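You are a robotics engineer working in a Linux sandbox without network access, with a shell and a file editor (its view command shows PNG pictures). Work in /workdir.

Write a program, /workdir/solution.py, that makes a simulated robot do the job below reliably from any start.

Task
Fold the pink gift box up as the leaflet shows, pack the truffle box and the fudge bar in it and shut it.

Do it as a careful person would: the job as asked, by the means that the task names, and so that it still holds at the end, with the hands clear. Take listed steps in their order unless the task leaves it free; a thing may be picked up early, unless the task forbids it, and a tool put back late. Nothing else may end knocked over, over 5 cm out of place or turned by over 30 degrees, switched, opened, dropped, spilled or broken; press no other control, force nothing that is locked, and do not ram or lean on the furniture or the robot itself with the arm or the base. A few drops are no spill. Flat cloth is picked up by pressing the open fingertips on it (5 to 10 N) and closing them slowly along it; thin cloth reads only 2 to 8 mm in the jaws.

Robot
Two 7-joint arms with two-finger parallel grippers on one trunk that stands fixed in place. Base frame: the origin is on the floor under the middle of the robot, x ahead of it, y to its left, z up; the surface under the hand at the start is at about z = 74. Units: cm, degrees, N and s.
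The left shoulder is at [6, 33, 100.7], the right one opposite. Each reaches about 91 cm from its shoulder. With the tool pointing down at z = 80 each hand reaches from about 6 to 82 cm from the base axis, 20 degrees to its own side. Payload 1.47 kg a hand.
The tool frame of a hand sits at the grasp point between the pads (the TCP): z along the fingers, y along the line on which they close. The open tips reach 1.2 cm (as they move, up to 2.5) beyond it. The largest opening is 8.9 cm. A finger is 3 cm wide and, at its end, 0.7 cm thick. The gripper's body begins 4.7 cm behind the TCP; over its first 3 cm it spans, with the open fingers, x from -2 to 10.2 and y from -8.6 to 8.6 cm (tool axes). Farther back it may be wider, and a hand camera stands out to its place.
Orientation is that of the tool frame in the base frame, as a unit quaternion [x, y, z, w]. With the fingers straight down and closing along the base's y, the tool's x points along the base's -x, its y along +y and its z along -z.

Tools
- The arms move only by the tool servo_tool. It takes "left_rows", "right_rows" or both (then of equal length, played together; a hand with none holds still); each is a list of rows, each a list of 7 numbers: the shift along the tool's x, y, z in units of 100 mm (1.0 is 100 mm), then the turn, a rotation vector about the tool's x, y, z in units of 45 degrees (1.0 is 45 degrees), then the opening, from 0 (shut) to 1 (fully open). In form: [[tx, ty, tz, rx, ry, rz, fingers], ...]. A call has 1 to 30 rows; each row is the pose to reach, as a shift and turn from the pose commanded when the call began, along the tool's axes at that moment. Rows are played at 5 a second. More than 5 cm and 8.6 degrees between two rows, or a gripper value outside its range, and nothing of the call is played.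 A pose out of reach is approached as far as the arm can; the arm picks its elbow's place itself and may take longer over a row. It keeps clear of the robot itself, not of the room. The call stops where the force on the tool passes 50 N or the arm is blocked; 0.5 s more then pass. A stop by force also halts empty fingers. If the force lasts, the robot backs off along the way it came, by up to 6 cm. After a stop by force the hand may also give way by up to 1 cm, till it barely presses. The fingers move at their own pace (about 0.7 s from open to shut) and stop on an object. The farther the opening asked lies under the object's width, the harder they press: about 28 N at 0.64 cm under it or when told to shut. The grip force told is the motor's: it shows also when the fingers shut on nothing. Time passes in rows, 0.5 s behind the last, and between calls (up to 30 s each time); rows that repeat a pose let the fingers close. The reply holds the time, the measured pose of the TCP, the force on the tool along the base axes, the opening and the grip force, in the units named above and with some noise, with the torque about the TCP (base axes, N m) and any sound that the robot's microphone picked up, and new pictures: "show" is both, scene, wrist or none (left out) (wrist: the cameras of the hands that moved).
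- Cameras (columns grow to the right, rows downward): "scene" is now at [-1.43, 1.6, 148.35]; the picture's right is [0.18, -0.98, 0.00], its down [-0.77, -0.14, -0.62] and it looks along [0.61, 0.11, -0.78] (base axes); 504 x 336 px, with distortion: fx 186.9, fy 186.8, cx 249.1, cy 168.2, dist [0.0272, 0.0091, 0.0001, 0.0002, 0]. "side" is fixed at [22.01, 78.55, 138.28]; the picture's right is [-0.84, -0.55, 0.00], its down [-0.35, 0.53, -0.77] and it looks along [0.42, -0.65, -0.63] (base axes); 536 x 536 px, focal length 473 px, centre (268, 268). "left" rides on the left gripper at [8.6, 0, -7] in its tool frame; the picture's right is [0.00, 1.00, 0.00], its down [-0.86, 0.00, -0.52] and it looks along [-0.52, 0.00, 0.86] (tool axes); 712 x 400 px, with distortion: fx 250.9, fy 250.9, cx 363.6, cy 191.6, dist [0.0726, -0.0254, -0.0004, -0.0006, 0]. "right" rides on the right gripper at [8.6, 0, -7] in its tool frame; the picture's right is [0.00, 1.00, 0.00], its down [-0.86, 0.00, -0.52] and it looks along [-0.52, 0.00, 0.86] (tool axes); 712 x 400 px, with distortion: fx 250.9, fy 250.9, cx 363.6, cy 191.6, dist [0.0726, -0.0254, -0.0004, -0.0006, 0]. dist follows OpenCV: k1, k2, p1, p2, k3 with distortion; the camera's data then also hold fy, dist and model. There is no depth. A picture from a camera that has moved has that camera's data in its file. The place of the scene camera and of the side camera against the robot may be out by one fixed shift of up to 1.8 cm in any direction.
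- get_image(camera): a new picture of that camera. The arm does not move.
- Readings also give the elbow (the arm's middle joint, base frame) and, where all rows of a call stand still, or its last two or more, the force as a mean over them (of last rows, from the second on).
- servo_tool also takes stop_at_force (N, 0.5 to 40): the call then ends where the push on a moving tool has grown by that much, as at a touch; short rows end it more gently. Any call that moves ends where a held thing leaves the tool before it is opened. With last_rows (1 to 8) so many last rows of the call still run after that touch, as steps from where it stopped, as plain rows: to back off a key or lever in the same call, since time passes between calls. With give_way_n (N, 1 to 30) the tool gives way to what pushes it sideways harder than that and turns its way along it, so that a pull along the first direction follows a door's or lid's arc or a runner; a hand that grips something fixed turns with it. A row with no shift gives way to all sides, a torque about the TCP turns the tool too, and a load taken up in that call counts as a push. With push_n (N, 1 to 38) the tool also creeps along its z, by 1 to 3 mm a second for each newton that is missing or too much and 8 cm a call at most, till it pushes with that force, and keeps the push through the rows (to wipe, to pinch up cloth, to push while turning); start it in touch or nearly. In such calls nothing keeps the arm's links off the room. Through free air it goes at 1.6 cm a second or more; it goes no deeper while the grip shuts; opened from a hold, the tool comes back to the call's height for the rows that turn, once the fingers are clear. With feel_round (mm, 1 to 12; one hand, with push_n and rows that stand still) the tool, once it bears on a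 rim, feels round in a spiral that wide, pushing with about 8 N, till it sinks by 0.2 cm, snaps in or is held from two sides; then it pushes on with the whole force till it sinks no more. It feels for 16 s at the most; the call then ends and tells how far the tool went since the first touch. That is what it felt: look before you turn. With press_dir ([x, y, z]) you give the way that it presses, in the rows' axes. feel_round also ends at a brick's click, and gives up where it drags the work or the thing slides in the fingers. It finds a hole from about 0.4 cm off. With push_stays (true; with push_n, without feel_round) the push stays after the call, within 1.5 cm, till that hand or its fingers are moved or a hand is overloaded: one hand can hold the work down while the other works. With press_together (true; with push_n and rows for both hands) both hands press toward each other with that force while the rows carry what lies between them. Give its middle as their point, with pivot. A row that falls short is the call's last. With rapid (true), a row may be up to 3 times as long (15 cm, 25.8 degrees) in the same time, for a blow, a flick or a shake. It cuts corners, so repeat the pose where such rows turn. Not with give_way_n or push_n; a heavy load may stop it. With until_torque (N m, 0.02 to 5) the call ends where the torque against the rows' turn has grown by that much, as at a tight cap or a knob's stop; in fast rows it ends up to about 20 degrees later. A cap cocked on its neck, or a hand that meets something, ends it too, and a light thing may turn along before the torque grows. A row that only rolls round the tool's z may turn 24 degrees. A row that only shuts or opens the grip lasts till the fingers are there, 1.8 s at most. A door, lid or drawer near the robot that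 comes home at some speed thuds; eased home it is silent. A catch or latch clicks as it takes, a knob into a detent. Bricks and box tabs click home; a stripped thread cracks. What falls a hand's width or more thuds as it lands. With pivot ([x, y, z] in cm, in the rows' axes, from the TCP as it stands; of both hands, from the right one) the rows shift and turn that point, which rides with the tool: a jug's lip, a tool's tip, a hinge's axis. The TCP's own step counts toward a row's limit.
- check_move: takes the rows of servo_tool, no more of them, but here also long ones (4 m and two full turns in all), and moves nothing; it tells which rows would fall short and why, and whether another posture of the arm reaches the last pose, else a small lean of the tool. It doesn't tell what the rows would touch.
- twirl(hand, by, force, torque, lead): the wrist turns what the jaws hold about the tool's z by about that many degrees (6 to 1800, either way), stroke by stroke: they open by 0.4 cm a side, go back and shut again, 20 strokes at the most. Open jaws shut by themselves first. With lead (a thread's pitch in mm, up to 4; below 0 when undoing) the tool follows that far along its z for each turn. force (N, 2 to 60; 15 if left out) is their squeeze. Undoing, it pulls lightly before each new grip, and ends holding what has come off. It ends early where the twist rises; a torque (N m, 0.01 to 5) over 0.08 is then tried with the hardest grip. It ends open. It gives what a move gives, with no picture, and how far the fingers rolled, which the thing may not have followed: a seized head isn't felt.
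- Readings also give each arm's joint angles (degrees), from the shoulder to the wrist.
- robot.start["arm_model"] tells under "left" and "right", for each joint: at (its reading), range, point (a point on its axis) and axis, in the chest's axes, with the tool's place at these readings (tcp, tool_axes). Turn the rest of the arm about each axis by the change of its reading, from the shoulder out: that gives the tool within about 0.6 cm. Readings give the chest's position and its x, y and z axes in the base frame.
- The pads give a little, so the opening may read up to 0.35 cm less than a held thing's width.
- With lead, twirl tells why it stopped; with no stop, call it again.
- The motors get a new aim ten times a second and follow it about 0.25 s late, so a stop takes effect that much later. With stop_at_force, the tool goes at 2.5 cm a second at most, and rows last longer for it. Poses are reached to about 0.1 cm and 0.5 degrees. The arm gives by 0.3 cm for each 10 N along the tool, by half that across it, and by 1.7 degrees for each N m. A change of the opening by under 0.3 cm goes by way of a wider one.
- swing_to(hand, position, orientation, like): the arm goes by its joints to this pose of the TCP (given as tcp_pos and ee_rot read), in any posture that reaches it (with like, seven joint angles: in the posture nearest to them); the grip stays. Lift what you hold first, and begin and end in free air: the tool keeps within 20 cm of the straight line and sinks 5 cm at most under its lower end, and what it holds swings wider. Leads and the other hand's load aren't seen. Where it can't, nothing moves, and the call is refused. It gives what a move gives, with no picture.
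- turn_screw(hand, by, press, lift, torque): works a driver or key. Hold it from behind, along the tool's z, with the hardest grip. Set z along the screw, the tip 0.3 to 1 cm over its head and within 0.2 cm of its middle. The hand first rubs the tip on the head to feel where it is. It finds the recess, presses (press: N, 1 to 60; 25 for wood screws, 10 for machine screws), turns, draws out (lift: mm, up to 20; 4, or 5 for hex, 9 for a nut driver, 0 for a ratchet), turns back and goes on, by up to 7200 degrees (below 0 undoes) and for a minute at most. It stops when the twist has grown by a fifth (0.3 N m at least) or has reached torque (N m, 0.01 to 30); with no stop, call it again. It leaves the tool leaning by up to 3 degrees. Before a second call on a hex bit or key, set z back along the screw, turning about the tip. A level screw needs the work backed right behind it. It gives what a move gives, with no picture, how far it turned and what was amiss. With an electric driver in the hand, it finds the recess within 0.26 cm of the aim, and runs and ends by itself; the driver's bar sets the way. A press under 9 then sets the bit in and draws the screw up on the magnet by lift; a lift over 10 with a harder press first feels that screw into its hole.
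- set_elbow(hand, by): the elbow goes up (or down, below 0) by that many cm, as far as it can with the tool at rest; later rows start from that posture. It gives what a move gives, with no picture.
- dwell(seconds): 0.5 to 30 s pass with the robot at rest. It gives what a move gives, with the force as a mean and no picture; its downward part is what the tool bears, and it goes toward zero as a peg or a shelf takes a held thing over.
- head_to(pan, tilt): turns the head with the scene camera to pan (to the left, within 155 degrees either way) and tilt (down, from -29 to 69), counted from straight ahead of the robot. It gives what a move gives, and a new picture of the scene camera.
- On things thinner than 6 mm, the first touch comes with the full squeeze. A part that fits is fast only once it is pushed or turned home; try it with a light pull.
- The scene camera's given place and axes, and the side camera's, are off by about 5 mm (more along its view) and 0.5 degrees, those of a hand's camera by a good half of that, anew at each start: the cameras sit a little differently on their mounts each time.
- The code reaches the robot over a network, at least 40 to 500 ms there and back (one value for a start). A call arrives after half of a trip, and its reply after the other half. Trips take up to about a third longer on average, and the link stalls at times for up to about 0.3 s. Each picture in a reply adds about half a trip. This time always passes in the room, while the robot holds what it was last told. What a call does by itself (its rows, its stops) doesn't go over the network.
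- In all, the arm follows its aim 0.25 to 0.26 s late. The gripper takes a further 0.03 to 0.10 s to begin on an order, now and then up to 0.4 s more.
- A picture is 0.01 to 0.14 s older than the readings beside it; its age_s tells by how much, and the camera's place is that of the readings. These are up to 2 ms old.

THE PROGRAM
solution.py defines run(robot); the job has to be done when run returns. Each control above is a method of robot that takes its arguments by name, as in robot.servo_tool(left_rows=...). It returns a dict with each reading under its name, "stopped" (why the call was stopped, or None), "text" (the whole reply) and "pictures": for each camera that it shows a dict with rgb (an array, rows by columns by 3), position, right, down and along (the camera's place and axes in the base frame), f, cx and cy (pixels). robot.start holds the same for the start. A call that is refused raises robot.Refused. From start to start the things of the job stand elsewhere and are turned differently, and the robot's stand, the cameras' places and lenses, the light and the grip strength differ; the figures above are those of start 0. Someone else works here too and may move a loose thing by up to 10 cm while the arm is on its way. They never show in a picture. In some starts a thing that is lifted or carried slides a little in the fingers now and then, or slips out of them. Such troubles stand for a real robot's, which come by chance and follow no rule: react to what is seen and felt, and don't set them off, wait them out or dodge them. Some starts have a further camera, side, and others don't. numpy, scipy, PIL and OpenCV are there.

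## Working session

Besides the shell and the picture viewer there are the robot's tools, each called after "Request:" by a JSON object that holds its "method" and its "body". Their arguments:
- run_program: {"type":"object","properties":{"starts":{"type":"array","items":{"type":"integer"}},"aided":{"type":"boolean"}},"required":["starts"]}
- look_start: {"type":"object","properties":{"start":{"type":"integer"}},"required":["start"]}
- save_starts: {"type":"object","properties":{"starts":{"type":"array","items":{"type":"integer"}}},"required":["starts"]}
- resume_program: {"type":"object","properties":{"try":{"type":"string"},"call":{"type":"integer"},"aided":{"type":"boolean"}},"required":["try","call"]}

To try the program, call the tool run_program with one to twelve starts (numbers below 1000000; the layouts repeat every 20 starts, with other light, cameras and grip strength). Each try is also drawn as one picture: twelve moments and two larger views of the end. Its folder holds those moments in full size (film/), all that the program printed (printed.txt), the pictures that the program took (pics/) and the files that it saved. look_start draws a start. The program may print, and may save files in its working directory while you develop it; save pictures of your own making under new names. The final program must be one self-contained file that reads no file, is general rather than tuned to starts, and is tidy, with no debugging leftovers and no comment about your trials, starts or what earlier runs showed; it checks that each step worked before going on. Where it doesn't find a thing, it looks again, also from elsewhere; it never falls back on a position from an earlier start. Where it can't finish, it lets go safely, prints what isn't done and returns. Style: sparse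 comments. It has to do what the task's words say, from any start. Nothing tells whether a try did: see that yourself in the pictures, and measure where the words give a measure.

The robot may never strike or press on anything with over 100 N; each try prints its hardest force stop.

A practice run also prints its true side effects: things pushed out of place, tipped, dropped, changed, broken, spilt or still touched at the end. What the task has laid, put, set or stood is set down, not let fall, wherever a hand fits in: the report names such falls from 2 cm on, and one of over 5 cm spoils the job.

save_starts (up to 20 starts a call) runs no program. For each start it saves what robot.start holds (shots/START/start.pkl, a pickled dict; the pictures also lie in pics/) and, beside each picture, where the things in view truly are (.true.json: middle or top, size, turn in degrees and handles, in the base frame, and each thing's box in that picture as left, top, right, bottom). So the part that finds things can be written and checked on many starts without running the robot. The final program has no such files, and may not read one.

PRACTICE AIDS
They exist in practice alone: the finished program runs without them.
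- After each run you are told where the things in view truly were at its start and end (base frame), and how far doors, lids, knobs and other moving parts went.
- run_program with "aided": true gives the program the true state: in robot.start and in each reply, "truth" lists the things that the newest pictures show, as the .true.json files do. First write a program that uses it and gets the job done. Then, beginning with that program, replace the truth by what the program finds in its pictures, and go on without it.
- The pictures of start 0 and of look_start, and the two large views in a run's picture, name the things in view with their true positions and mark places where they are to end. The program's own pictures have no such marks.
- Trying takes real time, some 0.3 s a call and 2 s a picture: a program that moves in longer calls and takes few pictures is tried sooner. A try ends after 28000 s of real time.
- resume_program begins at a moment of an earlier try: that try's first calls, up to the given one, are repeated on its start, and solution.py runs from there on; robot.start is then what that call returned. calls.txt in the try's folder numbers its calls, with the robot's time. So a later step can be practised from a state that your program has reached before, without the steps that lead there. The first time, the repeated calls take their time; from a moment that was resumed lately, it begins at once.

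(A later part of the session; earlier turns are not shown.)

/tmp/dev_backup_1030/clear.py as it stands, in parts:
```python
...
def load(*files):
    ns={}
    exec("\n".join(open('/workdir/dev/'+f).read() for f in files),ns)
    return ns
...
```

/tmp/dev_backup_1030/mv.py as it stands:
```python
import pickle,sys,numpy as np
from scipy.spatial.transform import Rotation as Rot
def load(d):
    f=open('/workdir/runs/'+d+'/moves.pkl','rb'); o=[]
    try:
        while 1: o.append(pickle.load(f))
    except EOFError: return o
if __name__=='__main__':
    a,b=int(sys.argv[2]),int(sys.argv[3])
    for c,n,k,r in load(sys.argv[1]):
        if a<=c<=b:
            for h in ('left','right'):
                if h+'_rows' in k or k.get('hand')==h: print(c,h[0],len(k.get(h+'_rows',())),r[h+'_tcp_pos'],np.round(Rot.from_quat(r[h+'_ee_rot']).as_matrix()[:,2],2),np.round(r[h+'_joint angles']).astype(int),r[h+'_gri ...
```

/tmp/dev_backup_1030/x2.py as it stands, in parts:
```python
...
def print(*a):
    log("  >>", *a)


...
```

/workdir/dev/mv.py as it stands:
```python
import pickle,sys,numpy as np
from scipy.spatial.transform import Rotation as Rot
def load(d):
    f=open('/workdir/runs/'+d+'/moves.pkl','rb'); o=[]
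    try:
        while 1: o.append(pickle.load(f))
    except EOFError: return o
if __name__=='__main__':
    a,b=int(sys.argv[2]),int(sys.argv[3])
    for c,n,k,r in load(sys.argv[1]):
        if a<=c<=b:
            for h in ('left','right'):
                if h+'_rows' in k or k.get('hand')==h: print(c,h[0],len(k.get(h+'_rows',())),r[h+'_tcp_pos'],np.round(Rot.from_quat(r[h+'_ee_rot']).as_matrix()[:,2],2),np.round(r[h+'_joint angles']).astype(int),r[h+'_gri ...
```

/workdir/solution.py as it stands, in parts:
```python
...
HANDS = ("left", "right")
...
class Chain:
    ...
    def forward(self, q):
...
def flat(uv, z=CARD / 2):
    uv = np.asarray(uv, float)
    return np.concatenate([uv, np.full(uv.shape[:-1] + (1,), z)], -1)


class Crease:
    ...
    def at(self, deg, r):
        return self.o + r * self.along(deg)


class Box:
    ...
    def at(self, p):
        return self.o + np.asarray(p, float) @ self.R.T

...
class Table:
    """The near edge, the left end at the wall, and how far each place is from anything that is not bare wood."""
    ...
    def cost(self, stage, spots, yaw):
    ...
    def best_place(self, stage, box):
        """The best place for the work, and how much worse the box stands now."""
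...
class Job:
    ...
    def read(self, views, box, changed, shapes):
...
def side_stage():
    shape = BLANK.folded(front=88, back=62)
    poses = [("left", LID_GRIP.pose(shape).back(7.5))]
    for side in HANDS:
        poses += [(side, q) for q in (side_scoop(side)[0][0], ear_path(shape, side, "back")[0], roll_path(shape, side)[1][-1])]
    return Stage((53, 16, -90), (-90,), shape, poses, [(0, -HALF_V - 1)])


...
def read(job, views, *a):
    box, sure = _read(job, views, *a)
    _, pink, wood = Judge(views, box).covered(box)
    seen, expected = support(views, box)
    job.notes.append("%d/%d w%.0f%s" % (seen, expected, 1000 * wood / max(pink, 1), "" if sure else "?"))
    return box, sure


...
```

```bash
cd /workdir/dev; python3 mv.py 069_start49 205 224; ./lf 069_start49 | sed -n 1,75p | cut -c1-160; ls /workdir/runs/069_start49 /workdir/runs/069_start49/film; grep -n "" /workdir/runs/069_start49/calls.txt | sed -n 216,224p
```

```text
206 r 11 [41.3, 23.77, 82.16] [ 0.57  0.19 -0.8 ] [115  63 -62 100  51  25  42] 4.87 [-0.2, -0.8, 3.0] 
207 r 8 [41.22, 23.4, 80.0] [ 0.58  0.01 -0.82] [114  70 -65  93  42  37  47] 3.45 [0.7, 0.7, 2.4] 
208 r 4 [41.16, 22.95, 79.6] [ 0.58  0.02 -0.82] [115  70 -65  94  42  36  47] 2.4 [1.3, 2.2, 1.1] 
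209 r 6 [41.25, 22.36, 79.52] [ 0.57  0.03 -0.82] [115  69 -64  96  43  35  46] 1.97 [0.4, 1.4, 5.6] 
210 r 6 [41.22, 22.12, 78.97] [ 0.57  0.01 -0.82] [115  69 -64  96  42  35  46] 0.9 [-1.1, -2.2, 3.6] 
211 r 3 [41.22, 22.11, 78.98] [ 0.57  0.01 -0.82] [115  69 -64  96  42  35  46] 0.9 [1.4, 0.7, 0.5] 
212 r 6 [41.21, 22.09, 78.21] [ 0.59  0.02 -0.81] [115  70 -63  96  43  33  47] 0.96 [1.0, 1.9, 13.2] 
213 r 3 [41.17, 22.08, 78.2] [ 0.59  0.02 -0.81] [115  70 -63  96  42  33  47] 1.4 [0.8, 0.0, 0.1] 
214 r 3 [38.84, 21.9, 81.39] [ 0.56  0.01 -0.83] [119  65 -66  99  40  37  47] 3.48 [-0.3, -0.4, -0.7] 
215 r 8 [38.71, 6.39, 95.89] [ 0.56  0.01 -0.83] [147  43 -96 129  26  36  38] 8.89 [0.3, 0.6, -1.3] 
216 r 0 [38.77, 6.38, 96.0] [ 0.    0.82 -0.57] [  40   -4   -1  137   84   40 -117] 8.89 [0.8, -0.2, -0.6] 
217 r 2 [38.77, 6.39, 95.97] [ 0.    0.82 -0.57] [  40   -4   -1  137   84   40 -117] 8.89 [0.1, -0.2, -0.3] 
218 l 3 [48.85, 44.03, 89.67] [ 0.04 -0.99 -0.1 ] [ -65   44   28  100   42   99 -143] 4.48 [0.0, 0.7, 0.1] 
219 l 9 [46.58, 52.32, 93.89] [ 0.03 -0.97 -0.22] [ -69   42   26   89   37  108 -138] 7.12 [-0.2, -0.7, -0.8] stopped in row 6 (left hand): the arm wa
220 l 0 [45.73, 52.49, 93.42] [ 0.02 -0.96 -0.28] [ -68   40   24   90   35  107 -139] 7.12 [-1.3, 0.8, 0.6] stopped (left hand): the force on the to
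221 l 5 [38.79, 56.68, 96.14] [ 0.   -0.75 -0.66] [ -71   18   20  102   24   99 -144] 8.86 [0.1, 0.4, -0.2] 
222 r 5 [34.87, 21.68, 87.76] [ 0.09  0.58 -0.81] [ 60  20   4 118  51  12 -78] 3.97 [-0.3, -0.5, 0.1] 
== 069_start49
#1 folding the front wall up @13 t=16 (57,33,-53)
  drag 470/584 w2 [27 t=43]  moved [-0.8, 1.5] -4.3 | err -0.13 -0.05 0.1 
  drag 471/537 w1 [43 t=67]  moved [0.8, 0.8] -5.7 | err -0.11 0.12 -0.1 
  approach 204/277 w7 [49 t=78]  | err 0.01 -0.04 -0.1 
  scoop_front 121/180 w11 [55 t=87]  | err 0.15 -0.03 -0.1 
  raise_front 92/93 w4 [65 t=106] front=33 moved [-0.0, 0.5] 0.2 | err 0.12 -0.01 0.1 
  raise_front 496/529 w3 [72 t=126] front=82 Lfe=-30 Rfe=-30 | err -0.14 0.11 -0.0 
#2 folding the back wall up @72 t=126 (52,24,-2)
  approach 427/470 w5 [75 t=134]  | err -0.15 0.15 -0.0 
  bring 511/538 w1 [85 t=154]  | err -0.09 0.09 0.1 
  raise_back 80/103 w10 [105 t=197] back=19 | err 0.20 0.20 0.7 Lfe-6
  raise_back 432/447 w4 [113 t=222] Lfe=-26 Rfe=-25 back=65 | err -0.07 0.05 -0.1 
#3 folding the ears in @113 t=222 (56,15,-0)
  approach 309/370 w2 [116 t=230]  | err 0.04 -0.10 0.0 
  bring 420/477 w7 [124 t=251] front=82 back=58 | err 0.01 -0.07 0.1 
  approach 345/391 w3 [127 t=254]  | err 0.08 -0.00 0.3 
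  fold_ears 226/257 w6 [136 t=277] Lfe=-18 Rbe=71 | err 0.12 0.13 -0.2 Lfe+5
  fold_ears 226/258 w4 [141 t=292] Rfe=95 | err 0.11 0.12 -0.0 Lfe+7 Rfe+8
  fold_ears 163/173 w4 [153 t=320] lid=0 Lbe=75 | err -0.16 -0.09 0.1 
  fold_ears 172/177 w4 [158 t=335] Lfe=94 | err -0.20 -0.16 -0.1 Lfe+6
#4 folding the side walls up @160 t=342 (43,32,-89)
  raise_sides 48/67 w4 [168 t=352] Rfe=90 | err -0.15 0.18 0.7 Lfe+4
  raise_sides 141/142 w9 [174 t=367] lid=-1 Lo=49 | err -0.17 -0.01 0.2 Lo+4
  raise_sides 40/49 w1 [185 t=388]  | err 0.08 0.08 0.4 
  raise_sides 169/182 w5 [191 t=403] Ro=47 | err 0.05 0.12 0.0 
#5 rolling the right wall in @194 t=413 (43,32,-88)
  approach 289/315 w5 [197 t=416]  | err 0.09 0.09 -0.0 
  roll_side 212/235 w11 [205 t=437] Ro=90 moved [0.1, -0.5] -0.5 | err 0.28 -0.02 -0.2 Lbe-11
   ! [212] heard: click, click
  latch True [1.97, 0.9, 0.9, 0.96, 1.4, 3.48]
   ! [219] the left forearm leant on something, up to 40 N / stopped in row 6 (left hand): the arm was blocked
#6 rolling the left wall in @221 t=474 (43,32,-89)
  roll_side 109/125 w9 [231 t=493] back=90 lid=-0 Lo=94 moved [0.1, 0.3] -0.3 | err 0.09 0.27 0.1 
   ! [235] stopped in row 3 (left hand): the held thing left the tool
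   ! [239] heard: click, click
  latch True [2.28, 1.51, 0.94, 0.94, 0.95, 1.49, 3.46]
#7 packing the truffle box @246 t=526 (43,32,-88)
  pack 247/258 w18 [248 t=526] back=87 moved [-0.2, -0.3] 1.0 | err -0.01 0.03 0.6 
  truffle box [250] at [47.8 10.3  0.6] err [ 0.1 -0.3 -0.6] -1 tilt 0
  approach 148/173 w5 [253 t=537]  | err -0.01 0.01 0.3 
  bring 236/267 w13 [261 t=555]  | err -0.05 0.05 -0.0 
  truffle box [266] at [32.2 -3.3  0.6] err [ 0.  -0.1 -0.6] -0 tilt 0
  truffle box [268] at [32.4 -3.4  0.6] err [-0.1 -0.3 -0.6] -1 tilt 0
  overhang -0.2 true [-0.1  0.3  0.2]
  pack 82/88 w12 [277 t=591]  | err 0.21 -0.08 0.1 
  truffle box [278] at [-3.2  0.6  0.3] err [-0.1 -0.2 -0. ] 1 tilt 0
#8 packing the fudge bar @281 t=601 (53,18,-80)
  pack 236/290 w13 [283 t=601]  | err -0.06 0.05 -0.1 
  fudge bar [285] at [21.3 -2.5  0.6] err [ 0.1 -0.1 -0.6] -4 tilt 0
  fudge bar [290] at [21.4 -2.7  0.6] err [-0.1 -0.2 -0.6] -0 tilt 0
  fudge bar [292] at [21.4 -2.8  0.6] err [-0.1 -0.2 -0.6] -0 tilt 0
  overhang 0.1 true [-0.2  0.1  0.2]
  pack 76/77 w8 [301 t=640]  | err 0.23 0.01 0.0 
  fudge bar [302] at [2.9 1.  0.3] err [ 0.1 -0.1 -0. ] 2 tilt 0
#9 shutting the lid @305 t=649 (53,18,-80)
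  fold_wings 262/265 w9 [323 t=696] lid=26 moved [-0.3, 0.4] 0.1 | err -0.07 -0.08 0.3 
 - bend_tuck @326 (53,18,-79)
  backed 202/210 w5 [329 t=705]  | err -0.05 0.10 -0.0 
  bend_tuck 308/322 w5 [342 t=743] lid=51 tuck=46 | err -0.12 -0.07 -0.2 Lw-4 Rw-4
 - shut_lid @342 (53,18,-79)
  backed 241/250 w3 [345 t=753] front=84 | err 0.04 0.07 -0.1 Lw-4 Rw-4
  shut_lid 292/322 w6 [360 t=794] lid=84 | err -0.12 -0.01 -0.3 Lw-5 Rw-5
DONE @360 t=794 real=1056 cpu=63
/workdir/runs/069_start49:
calls.txt
film
film.png
log.txt
moves.pkl
pics
printed.txt
sees.pkl
solution.py
states.pkl
trace.txt

/workdir/runs/069_start49/film:
00_0s.png
01_36s.png
02_54s.png
03_85s.png
04_134s.png
05_192s.png
06_244s.png
07_342s.png
08_482s.png
09_630s.png
10_700s.png
11_795s.png
216:216 465.4 s swing_to
217:217 466.6 s servo_tool
218:218 468.9 s servo_tool
219:219 470.8 s servo_tool
220:220 472.1 s swing_to
221:221 473.9 s servo_tool
222:222 475.9 s servo_tool
223:223 476.2 s get_image
224:224 476.7 s get_image
```

```bash
cd /workdir/dev; cat > t36.py <<'EOF'
import pickle,sys,numpy as np
sys.argv=['x']
exec(open('/workdir/solution.py').read())
import glob
for run in ['069_start49','069_start53','069_start23','069_start32','069_start48','069_start42','069_start41','069_start45','069_start66','069_start43']:
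    f=open(f'/workdir/runs/{run}/states.pkl','rb')
    try:
        st=pickle.load(f)
    except Exception as e:
        print(e); break
    print(run,type(st), list(st.keys())[:5] if isinstance(st,dict) else len(st))
    break
EOF
python3 t36.py; cat x2.py | sed -n 1,102p | cut -c1-200; ls /workdir/shots | head -30
```

```text
FIELDS = ("mounts", "casts", "settled", "packed", "back_creased")
STATES = []


def keep(job, k):
    s = {f: pickle.loads(pickle.dumps(getattr(job, f))) for f in FIELDS}
    s.update(step=k, call=job.robot.calls, t=job.arms.last["t"], tcp=job.arms.last["right_tcp_pos"], clicks=job.arms.clicks,
             box=(*job.box.o, job.box.yaw, dict(job.box.angles)), aim={h: (q.p, q.R, q.w) for h, q in job.arms.aim.items()},
             table={a: b for a, b in vars(job.table).items() if a != "chains"} if not STATES else STATES[0]["table"],
             model={a: job.robot.start[a] for a in ("arm_model", "chest position", "chest axes")})
    STATES.append(s)
    pickle.dump(STATES, open("states.pkl", "wb"))


def restore(robot):
    near = []
    for f in sorted(glob.glob("/workdir/runs/*/states.pkl"))[::-1]:
        near += [(abs(s["t"] - robot.start["t"]) + np.linalg.norm(np.subtract(s["tcp"], robot.start["right_tcp_pos"])), s) for s in pickle.load(open(f, "rb"))]
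        if near and min(n[0] for n in near) < 0.05:
            break
    err, s = min(near, key=lambda n: n[0])
    spy = Spy(robot, s["call"])
    spy.start = {**spy.start, **s["model"]}
    job = Job(spy)
    for f in FIELDS:
        setattr(job, f, s.get(f, False))
    job.box, job.arms.clicks, job.arms.aim = Box(*s["box"]), s["clicks"], {h: Pose(*q) for h, q in s["aim"].items()}
    job.table = Table.__new__(Table)
    vars(job.table).update(s["table"], chains=job.arms.chain)
    log("resumed at", s["call"], "step", s["step"], "mismatch %.2f" % err)
    return job, s["step"]


def print(*a):
    log("  >>", *a)


_find = find_sweet


def find_sweet(job, hand, name, near, reach_cm):
    found, T = _find(job, hand, name, near, reach_cm), job.robot.T
    if found and name in T:
        e = (found[0] + 0.9 * UP - T[name]["centre"]) @ rot(UP, T[name]["yaw"])
        log("  %s [%d] at" % (name, job.robot.calls), np.round(job.box.local(found[0]), 1), "err", np.round(e, 1), "%.0f tilt %s" % (wrapped(2 * (found[1] - T[name]["yaw"])) / 2, T[name].get("tilt")))
    else:
        log("  %s [%d]" % (name, job.robot.calls), found, T.get(name, {}).get("centre"))
    return found


def marked(f):
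    def g(job, *a, **k):
        if job.table:
            keep(job, job.step)
        log(" -", f.__name__, "@%d" % job.robot.calls, "(%.0f,%.0f,%.0f)" % (*job.box.o[:2], job.box.yaw))
        return f(job, *a, **k)
    return g


bend_tuck, shut_lid = marked(bend_tuck), marked(shut_lid)


_latch = latch


def latch(job, side, *a):
    n = job.robot.calls
    ok = _latch(job, side, *a)
    log("  latch", ok, job.robot.widths[side][n - job.robot.calls:])
    return ok


def begin(robot):
    return restore(robot) if robot.start["t"] > 0 else (Job(Spy(robot)), 0)


def run(robot):
    job, first = begin(robot)
    t0 = time.time()
    for k, step in list(enumerate(STEPS))[first:UNTIL]:
        job.step = k
        if job.table:
            keep(job, k)
            log("#%d" % k, step.words, "@%d t=%.0f real=%.0f" % (job.robot.calls, job.robot.t, time.time() - t0), {a: round(b) for a, b in job.robot.real.items()}, "(%.0f,%.0f,%.0f)" % (*job.box.o[:2]
        if not attempt(job, step):
            return log("FAILED", step.words, job.robot.calls)
    keep(job, k + 1)
    log("DONE @%d t=%.0f real=%.0f cpu=%.0f" % (job.robot.calls, job.robot.t, time.time() - t0, time.process_time()))


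TRIES = 3


_over = overhang


def overhang(job, name, foot):
    d, T = _over(job, name, foot), job.robot.T
    log("  overhang %.1f" % d, "true", np.round(job.box.R.T @ (np.array(T[name]["centre"]) - 0.9 * UP - foot), 1) if name in T else None)
    return d
0
1
10
11
12
13
14
15
16
17
18
19
2
3
4
5
6
7
8
9
```

View /workdir/runs/069_start49/film/08_482s.png

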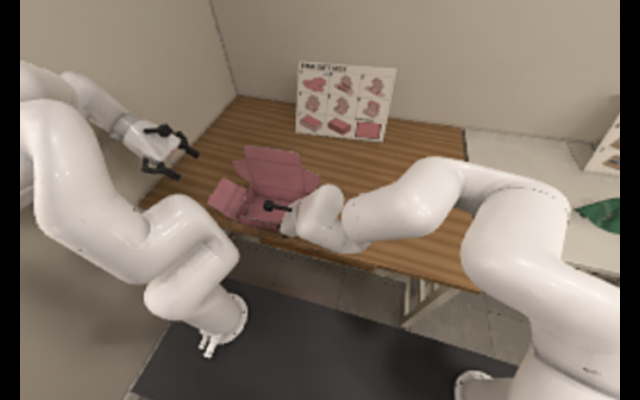

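```bash
cd /workdir/dev; cat > t36.py <<'EOF'
import pickle,sys,numpy as np,os
from mv import load
src=open('/workdir/solution.py').read()
G={}
exec(src,G)
Chain=G['Chain']
for run in sorted(os.listdir('/workdir/runs')):
    if run[:3] not in('064','066','068','069'): continue
    try: st=pickle.load(open(f'/workdir/runs/{run}/states.pkl','rb'))
    except Exception as e: continue
    s=st[0]; ch=Chain(s['model'],'left'); wall=s['table']['wall']
    best=[]
    for c,n,k,r in load(run):
        p,R,J,pts=ch.forward(np.radians(r['left_joint angles']))
        wr=p-24.7*R[:,2]
        best.append((max(wr[1],pts[:,1].max())-wall,c,np.round(wr),np.round(pts[3:6,1]), 'leant' in r.get('text','')))
    best.sort(key=lambda b:-b[0])
    print(run,int(run.split('start')[1])%20,'wall %.0f'%wall,[ (round(b[0],1),b[1],b[4]) for b in best[:4]], best[0][2],best[0][3])
EOF
python3 t36.py 2>&1 | sed 's/np.float64//g' | cut -c1-200
```

```text
064_start21 1 wall 74 [((-9.3), 88, False), ((-9.3), 89, False), ((-9.3), 80, False), ((-9.3), 87, False)] [ 49.  65. 110.] [42. 62. 62.]
064_start25 5 wall 83 [((-11.6), 201, False), ((-11.6), 202, False), ((-11.6), 199, False), ((-11.6), 203, False)] [ 44.  71. 110.] [46. 68. 68.]
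064_start28 8 wall 79 [((-12.1), 197, False), ((-12.1), 231, False), ((-12.1), 227, False), ((-12.1), 176, False)] [ 43.  67. 110.] [41. 63. 63.]
064_start30 10 wall 83 [((-17.6), 118, False), ((-17.7), 157, False), ((-17.7), 153, False), ((-17.8), 156, False)] [ 44.  65. 110.] [40. 62. 62.]
066_start27 7 wall 83 [((-18.4), 227, False), ((-18.4), 230, False), ((-18.4), 231, False), ((-18.4), 226, False)] [ 43.  65. 110.] [40. 61. 61.]
066_start34 14 wall 84 [((-12.6), 221, False), ((-12.7), 220, False), ((-12.7), 224, False), ((-12.7), 225, False)] [ 39.  71. 110.] [43. 68. 68.]
066_start35 15 wall 68 [((-8.6), 146, False), ((-8.6), 149, False), ((-8.6), 150, False), ((-8.7), 109, False)] [ 46.  59. 111.] [38. 56. 56.]
066_start36 16 wall 69 [((-8.7), 129, False), ((-8.7), 132, False), ((-8.7), 133, False), ((-8.7), 137, False)] [ 46.  60. 110.] [39. 57. 57.]
068_start20 0 wall 88 [((-19.7), 7, False), ((-20.7), 89, False), ((-20.7), 92, False), ((-20.7), 97, False)] [ 42.  68. 111.] [40. 62. 62.]
068_start23 3 wall 77 [((-14.4), 100, False), ((-14.5), 93, False), ((-14.6), 94, False), ((-14.6), 95, False)] [ 52.  63. 109.] [43. 58. 58.]
068_start24 4 wall 78 [((-14.9), 57, False), ((-14.9), 60, False), ((-14.9), 63, False), ((-14.9), 64, False)] [ 52.  63. 110.] [42. 60. 60.]
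068_start31 11 wall 78 [((-13.3), 224, False), ((-13.3), 225, False), ((-13.3), 226, False), ((-13.3), 227, False)] [ 43.  65. 110.] [40. 61. 61.]
068_start32 12 wall 73 [((-8.9), 43, False), ((-8.9), 44, False), ((-8.9), 47, False), ((-8.9), 50, False)] [ 39.  64. 110.] [38. 61. 61.]
068_start37 17 wall 78 [((-8.8), 124, False), ((-8.8), 125, False), ((-8.8), 121, False), ((-8.8), 120, False)] [ 41.  69. 110.] [41. 65. 65.]
068_start38 18 wall 73 [((-9.9), 216, False), ((-9.9), 215, False), ((-9.9), 219, False), ((-9.9), 220, False)] [ 44.  63. 110.] [41. 60. 60.]
068_start39 19 wall 78 [((-15.6), 98, False), ((-15.6), 99, False), ((-15.6), 100, False), ((-15.6), 101, False)] [ 52.  62. 109.] [40. 58. 58.]
069_start23 3 wall 77 [((-14.7), 88, False), ((-14.7), 91, False), ((-14.7), 92, False), ((-14.7), 90, False)] [ 53.  62. 109.] [43. 58. 58.]
069_start32 12 wall 73 [((-8.9), 43, False), ((-9.0), 47, False), ((-9.0), 50, False), ((-9.0), 51, False)] [ 39.  64. 110.] [38. 61. 61.]
069_start41 1 wall 74 [((-11.5), 93, False), ((-11.5), 96, False), ((-11.5), 99, False), ((-11.5), 100, False)] [ 45.  62. 110.] [39. 59. 59.]
069_start42 2 wall 74 [((-9.1), 231, False), ((-9.1), 234, False), ((-9.1), 235, False), ((-9.1), 230, False)] [ 43.  65. 110.] [41. 62. 62.]
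069_start43 3 wall 78 [((-15.7), 92, False), ((-15.7), 93, False), ((-15.7), 94, False), ((-15.7), 95, False)] [ 52.  62. 109.] [42. 58. 58.]
069_start45 5 wall 83 [((-12.4), 219, False), ((-12.4), 212, False), ((-12.4), 218, False), ((-12.4), 164, False)] [ 43.  71. 110.] [49. 68. 68.]
069_start48 8 wall 78 [((-11.2), 253, False), ((-11.2), 252, False), ((-11.2), 247, False), ((-11.2), 250, False)] [ 42.  67. 110.] [45. 64. 64.]
069_start49 9 wall 84 [((-7.6), 195, False), ((-7.7), 219, False), ((-7.8), 220, False), ((-8.5), 194, False)] [59. 76. 92.] [55. 76. 76.]
069_start53 13 wall 79 [((-8.5), 186, False), ((-8.7), 216, False), ((-8.7), 185, False), ((-8.7), 222, False)] [58. 70. 92.] [53. 70. 70.]
069_start66 6 wall 84 [((-11.5), 7, False), ((-11.8), 264, False), ((-11.8), 267, False), ((-11.8), 268, False)] [ 43.  73. 111.] [43. 66. 66.]
```

```bash
cd /workdir/dev; grep -l "leant" /workdir/runs/0[56]*/log.txt | while read f; do echo $f $(grep -h leant $f | cut -c1-120); done; python3 mv.py 069_start53 222 243; python3 - <<'EOF'
from mv import load
for c,n,k,r in load('069_start53'):
    if c in (239,240): print(c, r.get('text','')[:900])
EOF
```

```text
/workdir/runs/062_start26/log.txt ! [266] the left wrist leant on something, up to 17 N / stopped in row 2 (left hand): the arm was blocked (hand on so
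/workdir/runs/069_start49/log.txt ! [219] the left forearm leant on something, up to 40 N / stopped in row 6 (left hand): the arm was blocked
222 l 2 [38.59, 51.27, 95.98] [ 0.   -0.76 -0.65] [ -86   13   39  113   25   94 -141] 8.89 [1.2, -0.1, 0.5] 
223 l 4 [40.95, 54.72, 86.64] [ 0.02 -0.57 -0.82] [ -80   18   37  118   16   72 -138] 0.0 [0.3, 0.3, -0.3] 
224 l 19 [41.8, 39.38, 85.99] [ 0.02 -0.57 -0.82] [ -75    1   48  138   35   63 -137] 0.0 [0.8, 1.2, -0.1] 
225 l 19 [39.75, 38.16, 86.57] [ 0.37 -0.31 -0.88] [-72 -36  52 160  72  57 -67] 0.0 [-0.5, 1.7, -0.3] 
228 l 11 [40.63, 35.57, 82.16] [ 0.37 -0.18 -0.91] [-70 -34  68 162  84  41 -67] 5.11 [-0.5, 6.3, 5.4] 
229 l 8 [40.44, 35.76, 79.96] [ 0.36  0.02 -0.93] [-53 -12  64 163  74   5 -59] 3.47 [-0.4, 1.2, 0.1] stopped in row 8 (left hand): the held t
230 l 1 [40.53, 35.82, 80.02] [ 0.37  0.02 -0.93] [-52 -12  63 163  75   5 -60] 3.54 [-1.4, 1.9, 3.6] 
230 r 1 [35.51, 19.85, 79.57] [ 0.07  0.58 -0.81] [  47   30   18  116   71    5 -103] 0.31 [1.0, -4.8, 3.0] 
231 l 4 [40.57, 36.39, 79.74] [ 0.36  0.01 -0.93] [-53 -10  62 163  75   5 -62] 2.46 [-1.4, 1.9, 3.9] 
232 l 6 [40.57, 36.84, 79.37] [ 0.36  0.01 -0.93] [-53  -8  61 162  77   3 -65] 2.22 [-0.6, -1.0, -0.4] stopped in row 3 (left hand): the held t
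233 l 3 [40.51, 36.92, 79.38] [ 0.36  0.   -0.93] [-53  -8  61 162  78   4 -66] 1.99 [0.4, -0.3, 10.8] 
233 r 3 [35.39, 20.07, 79.56] [ 0.07  0.58 -0.81] [  47   31   18  116   71    5 -104] 0.31 [0.9, 3.7, -0.4] 
234 l 6 [40.45, 36.96, 79.01] [ 0.35  0.01 -0.94] [-53  -6  61 162  77   2 -66] 1.84 [0.5, 0.8, 2.3] 
235 l 6 [40.42, 37.16, 78.76] [ 0.36  0.02 -0.93] [-52  -4  60 161  81  -1 -70] 0.93 [1.5, 3.4, -0.5] 
236 l 3 [40.42, 37.16, 78.76] [ 0.36  0.02 -0.93] [-51  -4  60 161  82  -1 -71] 0.96 [1.3, 4.6, -0.5] 
237 l 5 [40.37, 37.12, 78.16] [ 0.37  0.02 -0.93] [ -33    3   41  153  114   -7 -105] 0.96 [1.7, 8.7, 17.1] 
238 l 3 [40.4, 37.24, 78.22] [ 0.37  0.02 -0.93] [ -33    3   40  154  113   -6 -105] 1.37 [-0.4, -1.0, 0.1] 
239 l 3 [40.4, 37.23, 78.22] [ 0.37  0.02 -0.93] [ -33    3   40  154  113   -6 -105] 3.48 [0.2, 0.4, 0.4] 
240 l 3 [40.4, 37.24, 78.22] [ 0.37  0.02 -0.93] [ -33    3   40  154  113   -6 -105] 5.45 [0.4, 0.0, -0.4] 
240 r 3 [35.33, 19.91, 79.58] [ 0.06  0.58 -0.82] [  48   30   18  116   70    5 -103] 2.31 [-0.6, 0.1, -0.8] 
241 l 9 [38.34, 51.32, 95.81] [ 0.38  0.02 -0.93] [-64 -36  28 152  40  48 -61] 8.89 [0.4, -0.5, -0.6] 
242 l 0 [38.58, 51.34, 96.01] [ 0.   -0.76 -0.65] [ -51   10    2  112   30   98 -146] 8.89 [0.5, 0.3, -0.4] 
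243 l 2 [38.58, 51.31, 96.0] [-0.   -0.76 -0.66] [ -51   10    2  112   30   98 -146] 8.89 [0.4, 0.5, -0.2] 
239 
240 
```

```bash
cd /workdir/dev; cat > t37.py <<'EOF'
import pickle,sys,numpy as np,os,cv2
src=open('/workdir/solution.py').read()
G={}
exec(src,G)
globals().update(G)
ims=[]
for run in sys.argv[1:]:
    s=pickle.load(open(f'/workdir/runs/{run}/states.pkl','rb'))[0]
    t=Table.__new__(Table); vars(t).update(s['table'],chains={h:Chain(s['model'],h) for h in HANDS})
    st=side_stage()
    print(run,'edge',t.edge,'wall',t.wall)
    xs,ys=np.arange(40.,60,2),np.arange(8.,40,2)
    for yaw in (-90,-80,-100):
        c=t.cost(st,flat(list(product(xs,ys)),t.z),yaw).reshape(len(xs),len(ys))
        print(yaw,'   ',' '.join('%4d'%y for y in ys[::-1]))
        for x,row in zip(xs[::-1],c[::-1]): print('%6d '%x,' '.join('%4.1f'%min(v,99) for v in row[::-1]))
    goal=t.best_place(st,Box(50,20,t.z,-90))[0]
    im=np.dstack([t.free*200]*3).astype(np.uint8)
    for p in goal.at(st.rim): im[int(p[0]),int(p[1]+70)]=(0,0,255)
    ims.append(cv2.resize(im[::-1,::-1],None,fx=4,fy=4,interpolation=0))
cv2.imwrite('/workdir/pics/a.png',np.vstack(ims))
EOF
python3 t37.py 069_start53 069_start49
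```

```text
(no output)
```

View /workdir/pics/a.png

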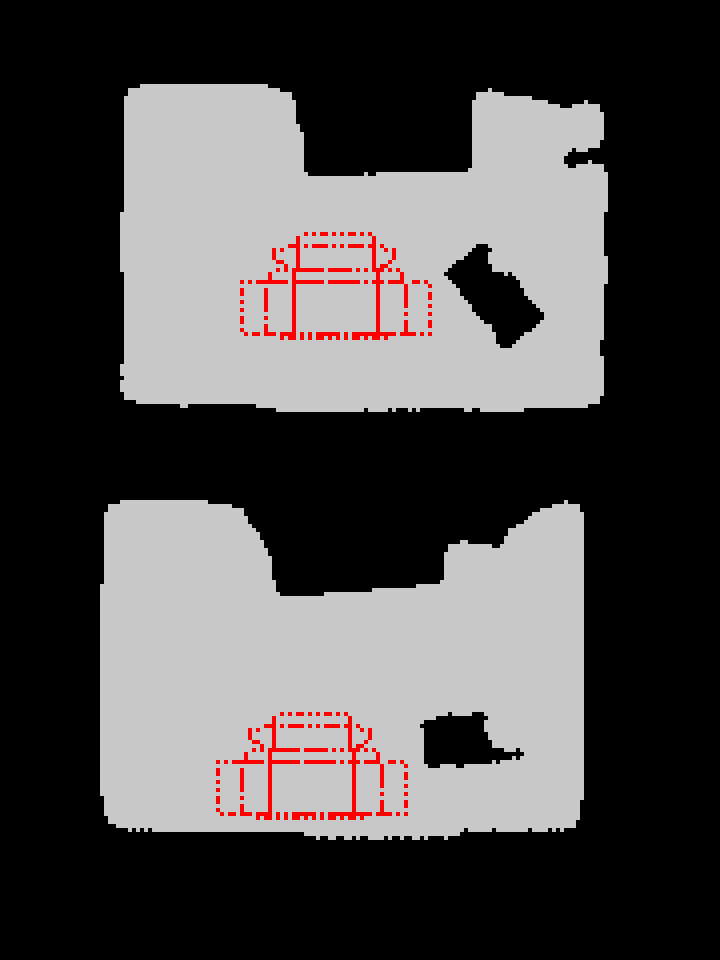

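```bash
cd /workdir/dev; sed -i 's/^globals().update(G)/globals().update(G); del print/' t37.py; python3 t37.py 069_start53 069_start49
```

```text
069_start53 edge 19.0 wall 78.75
-90       38   36   34   32   30   28   26   24   22   20   18   16   14   12   10    8
    58  99.0 99.0 99.0 77.1 57.6 43.1 34.9 33.6 38.9 39.6 47.9 42.2 27.6 22.7 20.6 22.3
    56  99.0 99.0 82.5 58.9 40.6 27.6 23.3 29.3 38.5 46.1 54.6 43.6 31.8 22.8 21.4 24.3
    54  99.0 98.6 70.4 48.2 31.0 19.3 16.5 25.3 36.5 48.0 59.7 47.5 37.7 35.6 32.1 36.9
    52  99.0 89.1 62.5 41.6 25.6 14.4  9.4 11.5 25.0 35.0 51.8 57.6 51.5 48.5 52.7 55.5
    50  99.0 80.6 56.5 36.8 21.7 11.0  5.7  7.4 16.5 27.7 39.4 52.8 66.7 63.7 59.5 55.7
    48  99.0 74.5 51.6 32.8 18.3  8.2  6.3 12.1 24.0 35.7 45.6 44.1 61.0 74.5 65.5 52.8
    46  97.3 69.8 47.4 29.3 15.4  5.8  5.1 12.2 24.8 38.7 52.8 48.4 48.7 56.5 68.8 65.2
    44  92.8 65.8 43.8 26.2 12.9  4.6  1.4  4.1 13.8 27.9 44.4 57.5 52.5 50.1 62.8 72.8
    42  89.1 62.5 41.1 24.2 12.2  4.5  1.5  2.1  5.8 20.1 33.3 47.6 65.3 69.7 74.3 71.0
    40  87.1 61.1 40.6 24.6 13.0  5.9  3.1  3.1  4.8  9.1 24.4 37.6 59.8 87.1 94.9 88.3
-80       38   36   34   32   30   28   26   24   22   20   18   16   14   12   10    8
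    58  99.0 99.0 99.0 92.2 68.6 50.7 37.0 29.1 25.3 23.0 24.0 23.5 21.2 17.3 15.7 15.9
    56  99.0 99.0 99.0 73.6 52.0 35.3 23.4 17.0 15.9 17.2 28.9 33.9 25.6 17.2 15.5 15.4
    54  99.0 99.0 84.4 59.3 39.1 23.6 12.9 11.1 15.4 27.9 37.4 33.0 19.8 16.5 16.4 18.3
    52  99.0 99.0 75.0 51.1 32.0 17.6 11.0 14.1 27.3 35.0 44.2 34.6 25.1 17.4 20.1 25.8
    50  99.0 95.7 67.8 44.9 26.8 14.8 13.1 20.8 35.3 47.5 54.5 40.8 32.1 32.0 33.2 39.9
    48  99.0 90.5 63.5 41.5 24.3 12.0  6.8  9.5 24.8 37.5 53.3 50.3 44.6 41.8 42.8 46.3
    46  99.0 86.6 60.4 39.3 23.0 11.4  4.2  3.7 13.3 31.1 45.1 59.4 61.8 55.5 52.2 42.6
    44  99.0 83.8 58.5 38.5 23.3 12.1  5.3  5.4 15.6 29.1 37.1 48.0 67.3 73.0 60.6 46.0
    42  99.0 82.5 58.6 39.4 24.3 13.1  7.1 10.4 22.5 36.0 48.2 55.2 55.6 65.0 68.6 57.6
    40  99.0 82.6 59.5 40.4 25.3 14.2  6.9  6.3 12.5 26.0 39.2 55.3 53.7 51.5 68.8 78.8
-100       38   36   34   32   30   28   26   24   22   20   18   16   14   12   10    8
    58  99.0 99.0 99.0 84.9 72.1 65.7 61.9 60.2 66.9 75.3 92.7 99.0 87.5 81.8 76.3 77.7
    56  99.0 99.0 82.4 65.4 54.2 49.0 44.2 41.1 40.5 51.7 65.0 78.6 81.6 77.5 73.2 73.3
    54  99.0 90.3 68.4 52.0 40.6 35.0 31.8 31.5 41.4 47.0 56.4 57.5 70.1 85.3 85.6 83.1
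    52  99.0 78.6 57.8 42.4 31.7 27.1 27.5 35.6 44.9 55.6 63.8 52.0 58.0 70.7 82.6 78.8
    50  94.2 68.7 49.0 34.4 24.5 20.2 19.8 24.5 36.8 47.3 60.6 56.2 46.5 52.1 62.6 80.7
    48  84.8 60.5 41.8 28.0 18.8 15.2 12.7 13.6 20.3 34.8 49.2 61.5 60.3 55.3 54.7 79.2
    46  77.1 53.9 36.1 23.0 14.3 11.2  8.8  7.3 10.4 22.3 34.3 47.7 67.4 77.7 73.4 74.8
    44  70.8 48.8 31.6 18.9 10.6  7.9  5.9  4.4  4.4  8.5 22.4 39.2 59.7 85.8 94.0 86.0
    42  65.4 44.4 27.8 15.5  7.7  5.5  4.0  2.9  2.1  3.6 11.7 29.2 50.8 70.3 94.5 99.0
    40  61.2 41.0 25.0 13.4  6.5  5.1  4.2  3.7  3.4  3.4  5.9 17.5 35.6 54.6 80.2 96.5
069_start49 edge 33.0 wall 84.0
-90       38   36   34   32   30   28   26   24   22   20   18   16   14   12   10    8
    58  99.0 78.3 58.3 47.5 52.8 64.1 79.8 88.3 89.7 81.5 65.2 53.2 55.6 52.1 54.9 56.8
    56  87.6 63.3 45.4 36.3 42.9 56.1 62.8 63.3 65.9 62.4 60.2 54.2 56.2 66.9 71.9 77.3
    54  73.6 51.4 35.3 28.6 35.2 47.2 44.5 49.9 50.8 49.3 48.4 45.2 55.0 68.8 78.7 73.0
    52  62.5 42.0 27.3 20.3 24.5 40.5 53.9 63.7 64.9 63.7 51.8 41.1 45.6 56.0 50.5 50.9
    50  53.8 34.9 21.6 14.9 20.1 34.7 54.7 71.1 74.7 72.6 60.1 49.6 54.2 51.2 45.3 40.9
    48  47.2 29.9 17.6 11.5 17.1 32.1 48.1 51.2 54.7 58.0 63.9 64.3 61.9 59.8 53.9 48.1
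    46  42.5 26.1 14.3  8.7 14.7 29.5 32.4 34.5 35.7 39.3 47.2 60.8 67.7 70.4 67.3 62.2
    44  39.0 23.1 11.7  6.1  8.3 19.5 19.0 16.9 21.6 22.8 28.8 46.2 63.1 75.6 73.1 69.3
    42  38.7 23.2 12.2  5.9  6.4  8.6 12.0 12.5 14.1 16.0 26.6 41.0 57.7 68.7 70.8 70.8
    40  44.8 29.8 19.8 14.3 13.5 13.6 14.0 15.0 15.1 20.7 33.0 47.2 57.4 65.4 65.8 67.3
-80       38   36   34   32   30   28   26   24   22   20   18   16   14   12   10    8
    58  99.0 84.4 61.5 47.9 47.2 46.2 50.3 50.9 48.9 47.1 47.5 39.2 36.9 36.3 40.0 41.6
    56  98.2 70.0 49.0 37.0 39.3 49.6 56.9 61.0 60.9 58.9 48.0 38.4 42.0 45.8 49.4 52.4
    54  84.6 58.5 38.7 27.8 31.6 45.8 65.2 75.1 75.1 64.7 49.2 41.2 42.0 52.4 64.0 70.6
    52  73.9 49.8 31.3 21.7 26.4 41.3 57.7 59.6 63.7 62.1 54.4 45.3 47.9 56.4 67.2 70.8
    50  65.6 43.0 25.7 16.9 22.5 35.6 38.1 40.8 45.1 44.7 44.8 46.8 56.8 66.6 63.4 63.3
    48  59.3 37.9 21.4 13.4 17.9 23.6 38.9 49.2 55.6 56.4 55.6 47.1 48.6 51.8 49.0 43.0
    46  54.5 33.9 18.3  8.9  6.4 20.8 40.2 60.8 70.9 73.1 65.9 57.4 52.2 49.2 43.3 40.1
    44  50.7 31.1 16.4  6.9  6.0 20.7 40.3 53.8 57.1 61.0 63.1 66.8 65.3 58.2 58.9 53.3
    42  50.2 31.9 18.6  9.9  9.2 23.2 38.2 40.3 42.4 44.0 44.0 52.3 67.5 77.3 87.2 83.9
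    40  57.4 40.1 27.5 18.9 18.0 27.6 36.6 34.6 35.2 39.4 35.0 45.0 60.0 73.0 82.1 82.6
-100       38   36   34   32   30   28   26   24   22   20   18   16   14   12   10    8
    58  99.0 93.6 80.8 75.4 79.1 86.7 88.9 91.7 89.0 85.7 78.5 66.3 78.4 81.8 94.0 99.0
    56  95.7 76.9 65.5 59.8 65.8 77.8 90.6 99.0 97.9 91.5 73.3 60.9 59.7 67.9 80.1 80.5
    54  79.9 62.9 53.0 48.4 53.7 66.8 83.9 89.0 89.9 84.6 73.6 62.0 65.7 64.6 60.7 67.4
    52  66.2 51.3 42.4 38.8 44.7 58.6 64.0 64.5 65.6 66.0 64.8 70.0 74.4 73.9 66.2 65.7
    50  55.2 41.3 33.6 30.8 37.4 47.8 44.4 43.4 47.3 53.7 58.0 63.4 69.3 69.2 67.5 59.0
    48  45.8 33.1 26.4 23.3 23.1 29.5 26.9 24.3 29.7 34.7 45.3 58.2 66.5 65.5 63.7 54.9
    46  38.0 26.5 20.7 17.1 14.8 14.5 14.7 14.4 15.5 22.9 38.6 54.9 71.0 71.6 70.9 57.3
    44  31.8 21.4 16.2 13.0 10.2  7.9  6.9  6.2  7.7 19.6 35.4 49.2 66.3 67.9 69.9 57.4
    42  29.3 19.5 14.7 11.9  9.6  7.7  6.2  5.0  7.2 18.0 34.1 47.8 50.6 51.7 53.9 52.3
    40  34.2 24.9 20.5 18.2 16.4 15.2 14.4 13.8 14.6 20.7 36.4 40.2 40.6 42.1 44.0 43.3
```

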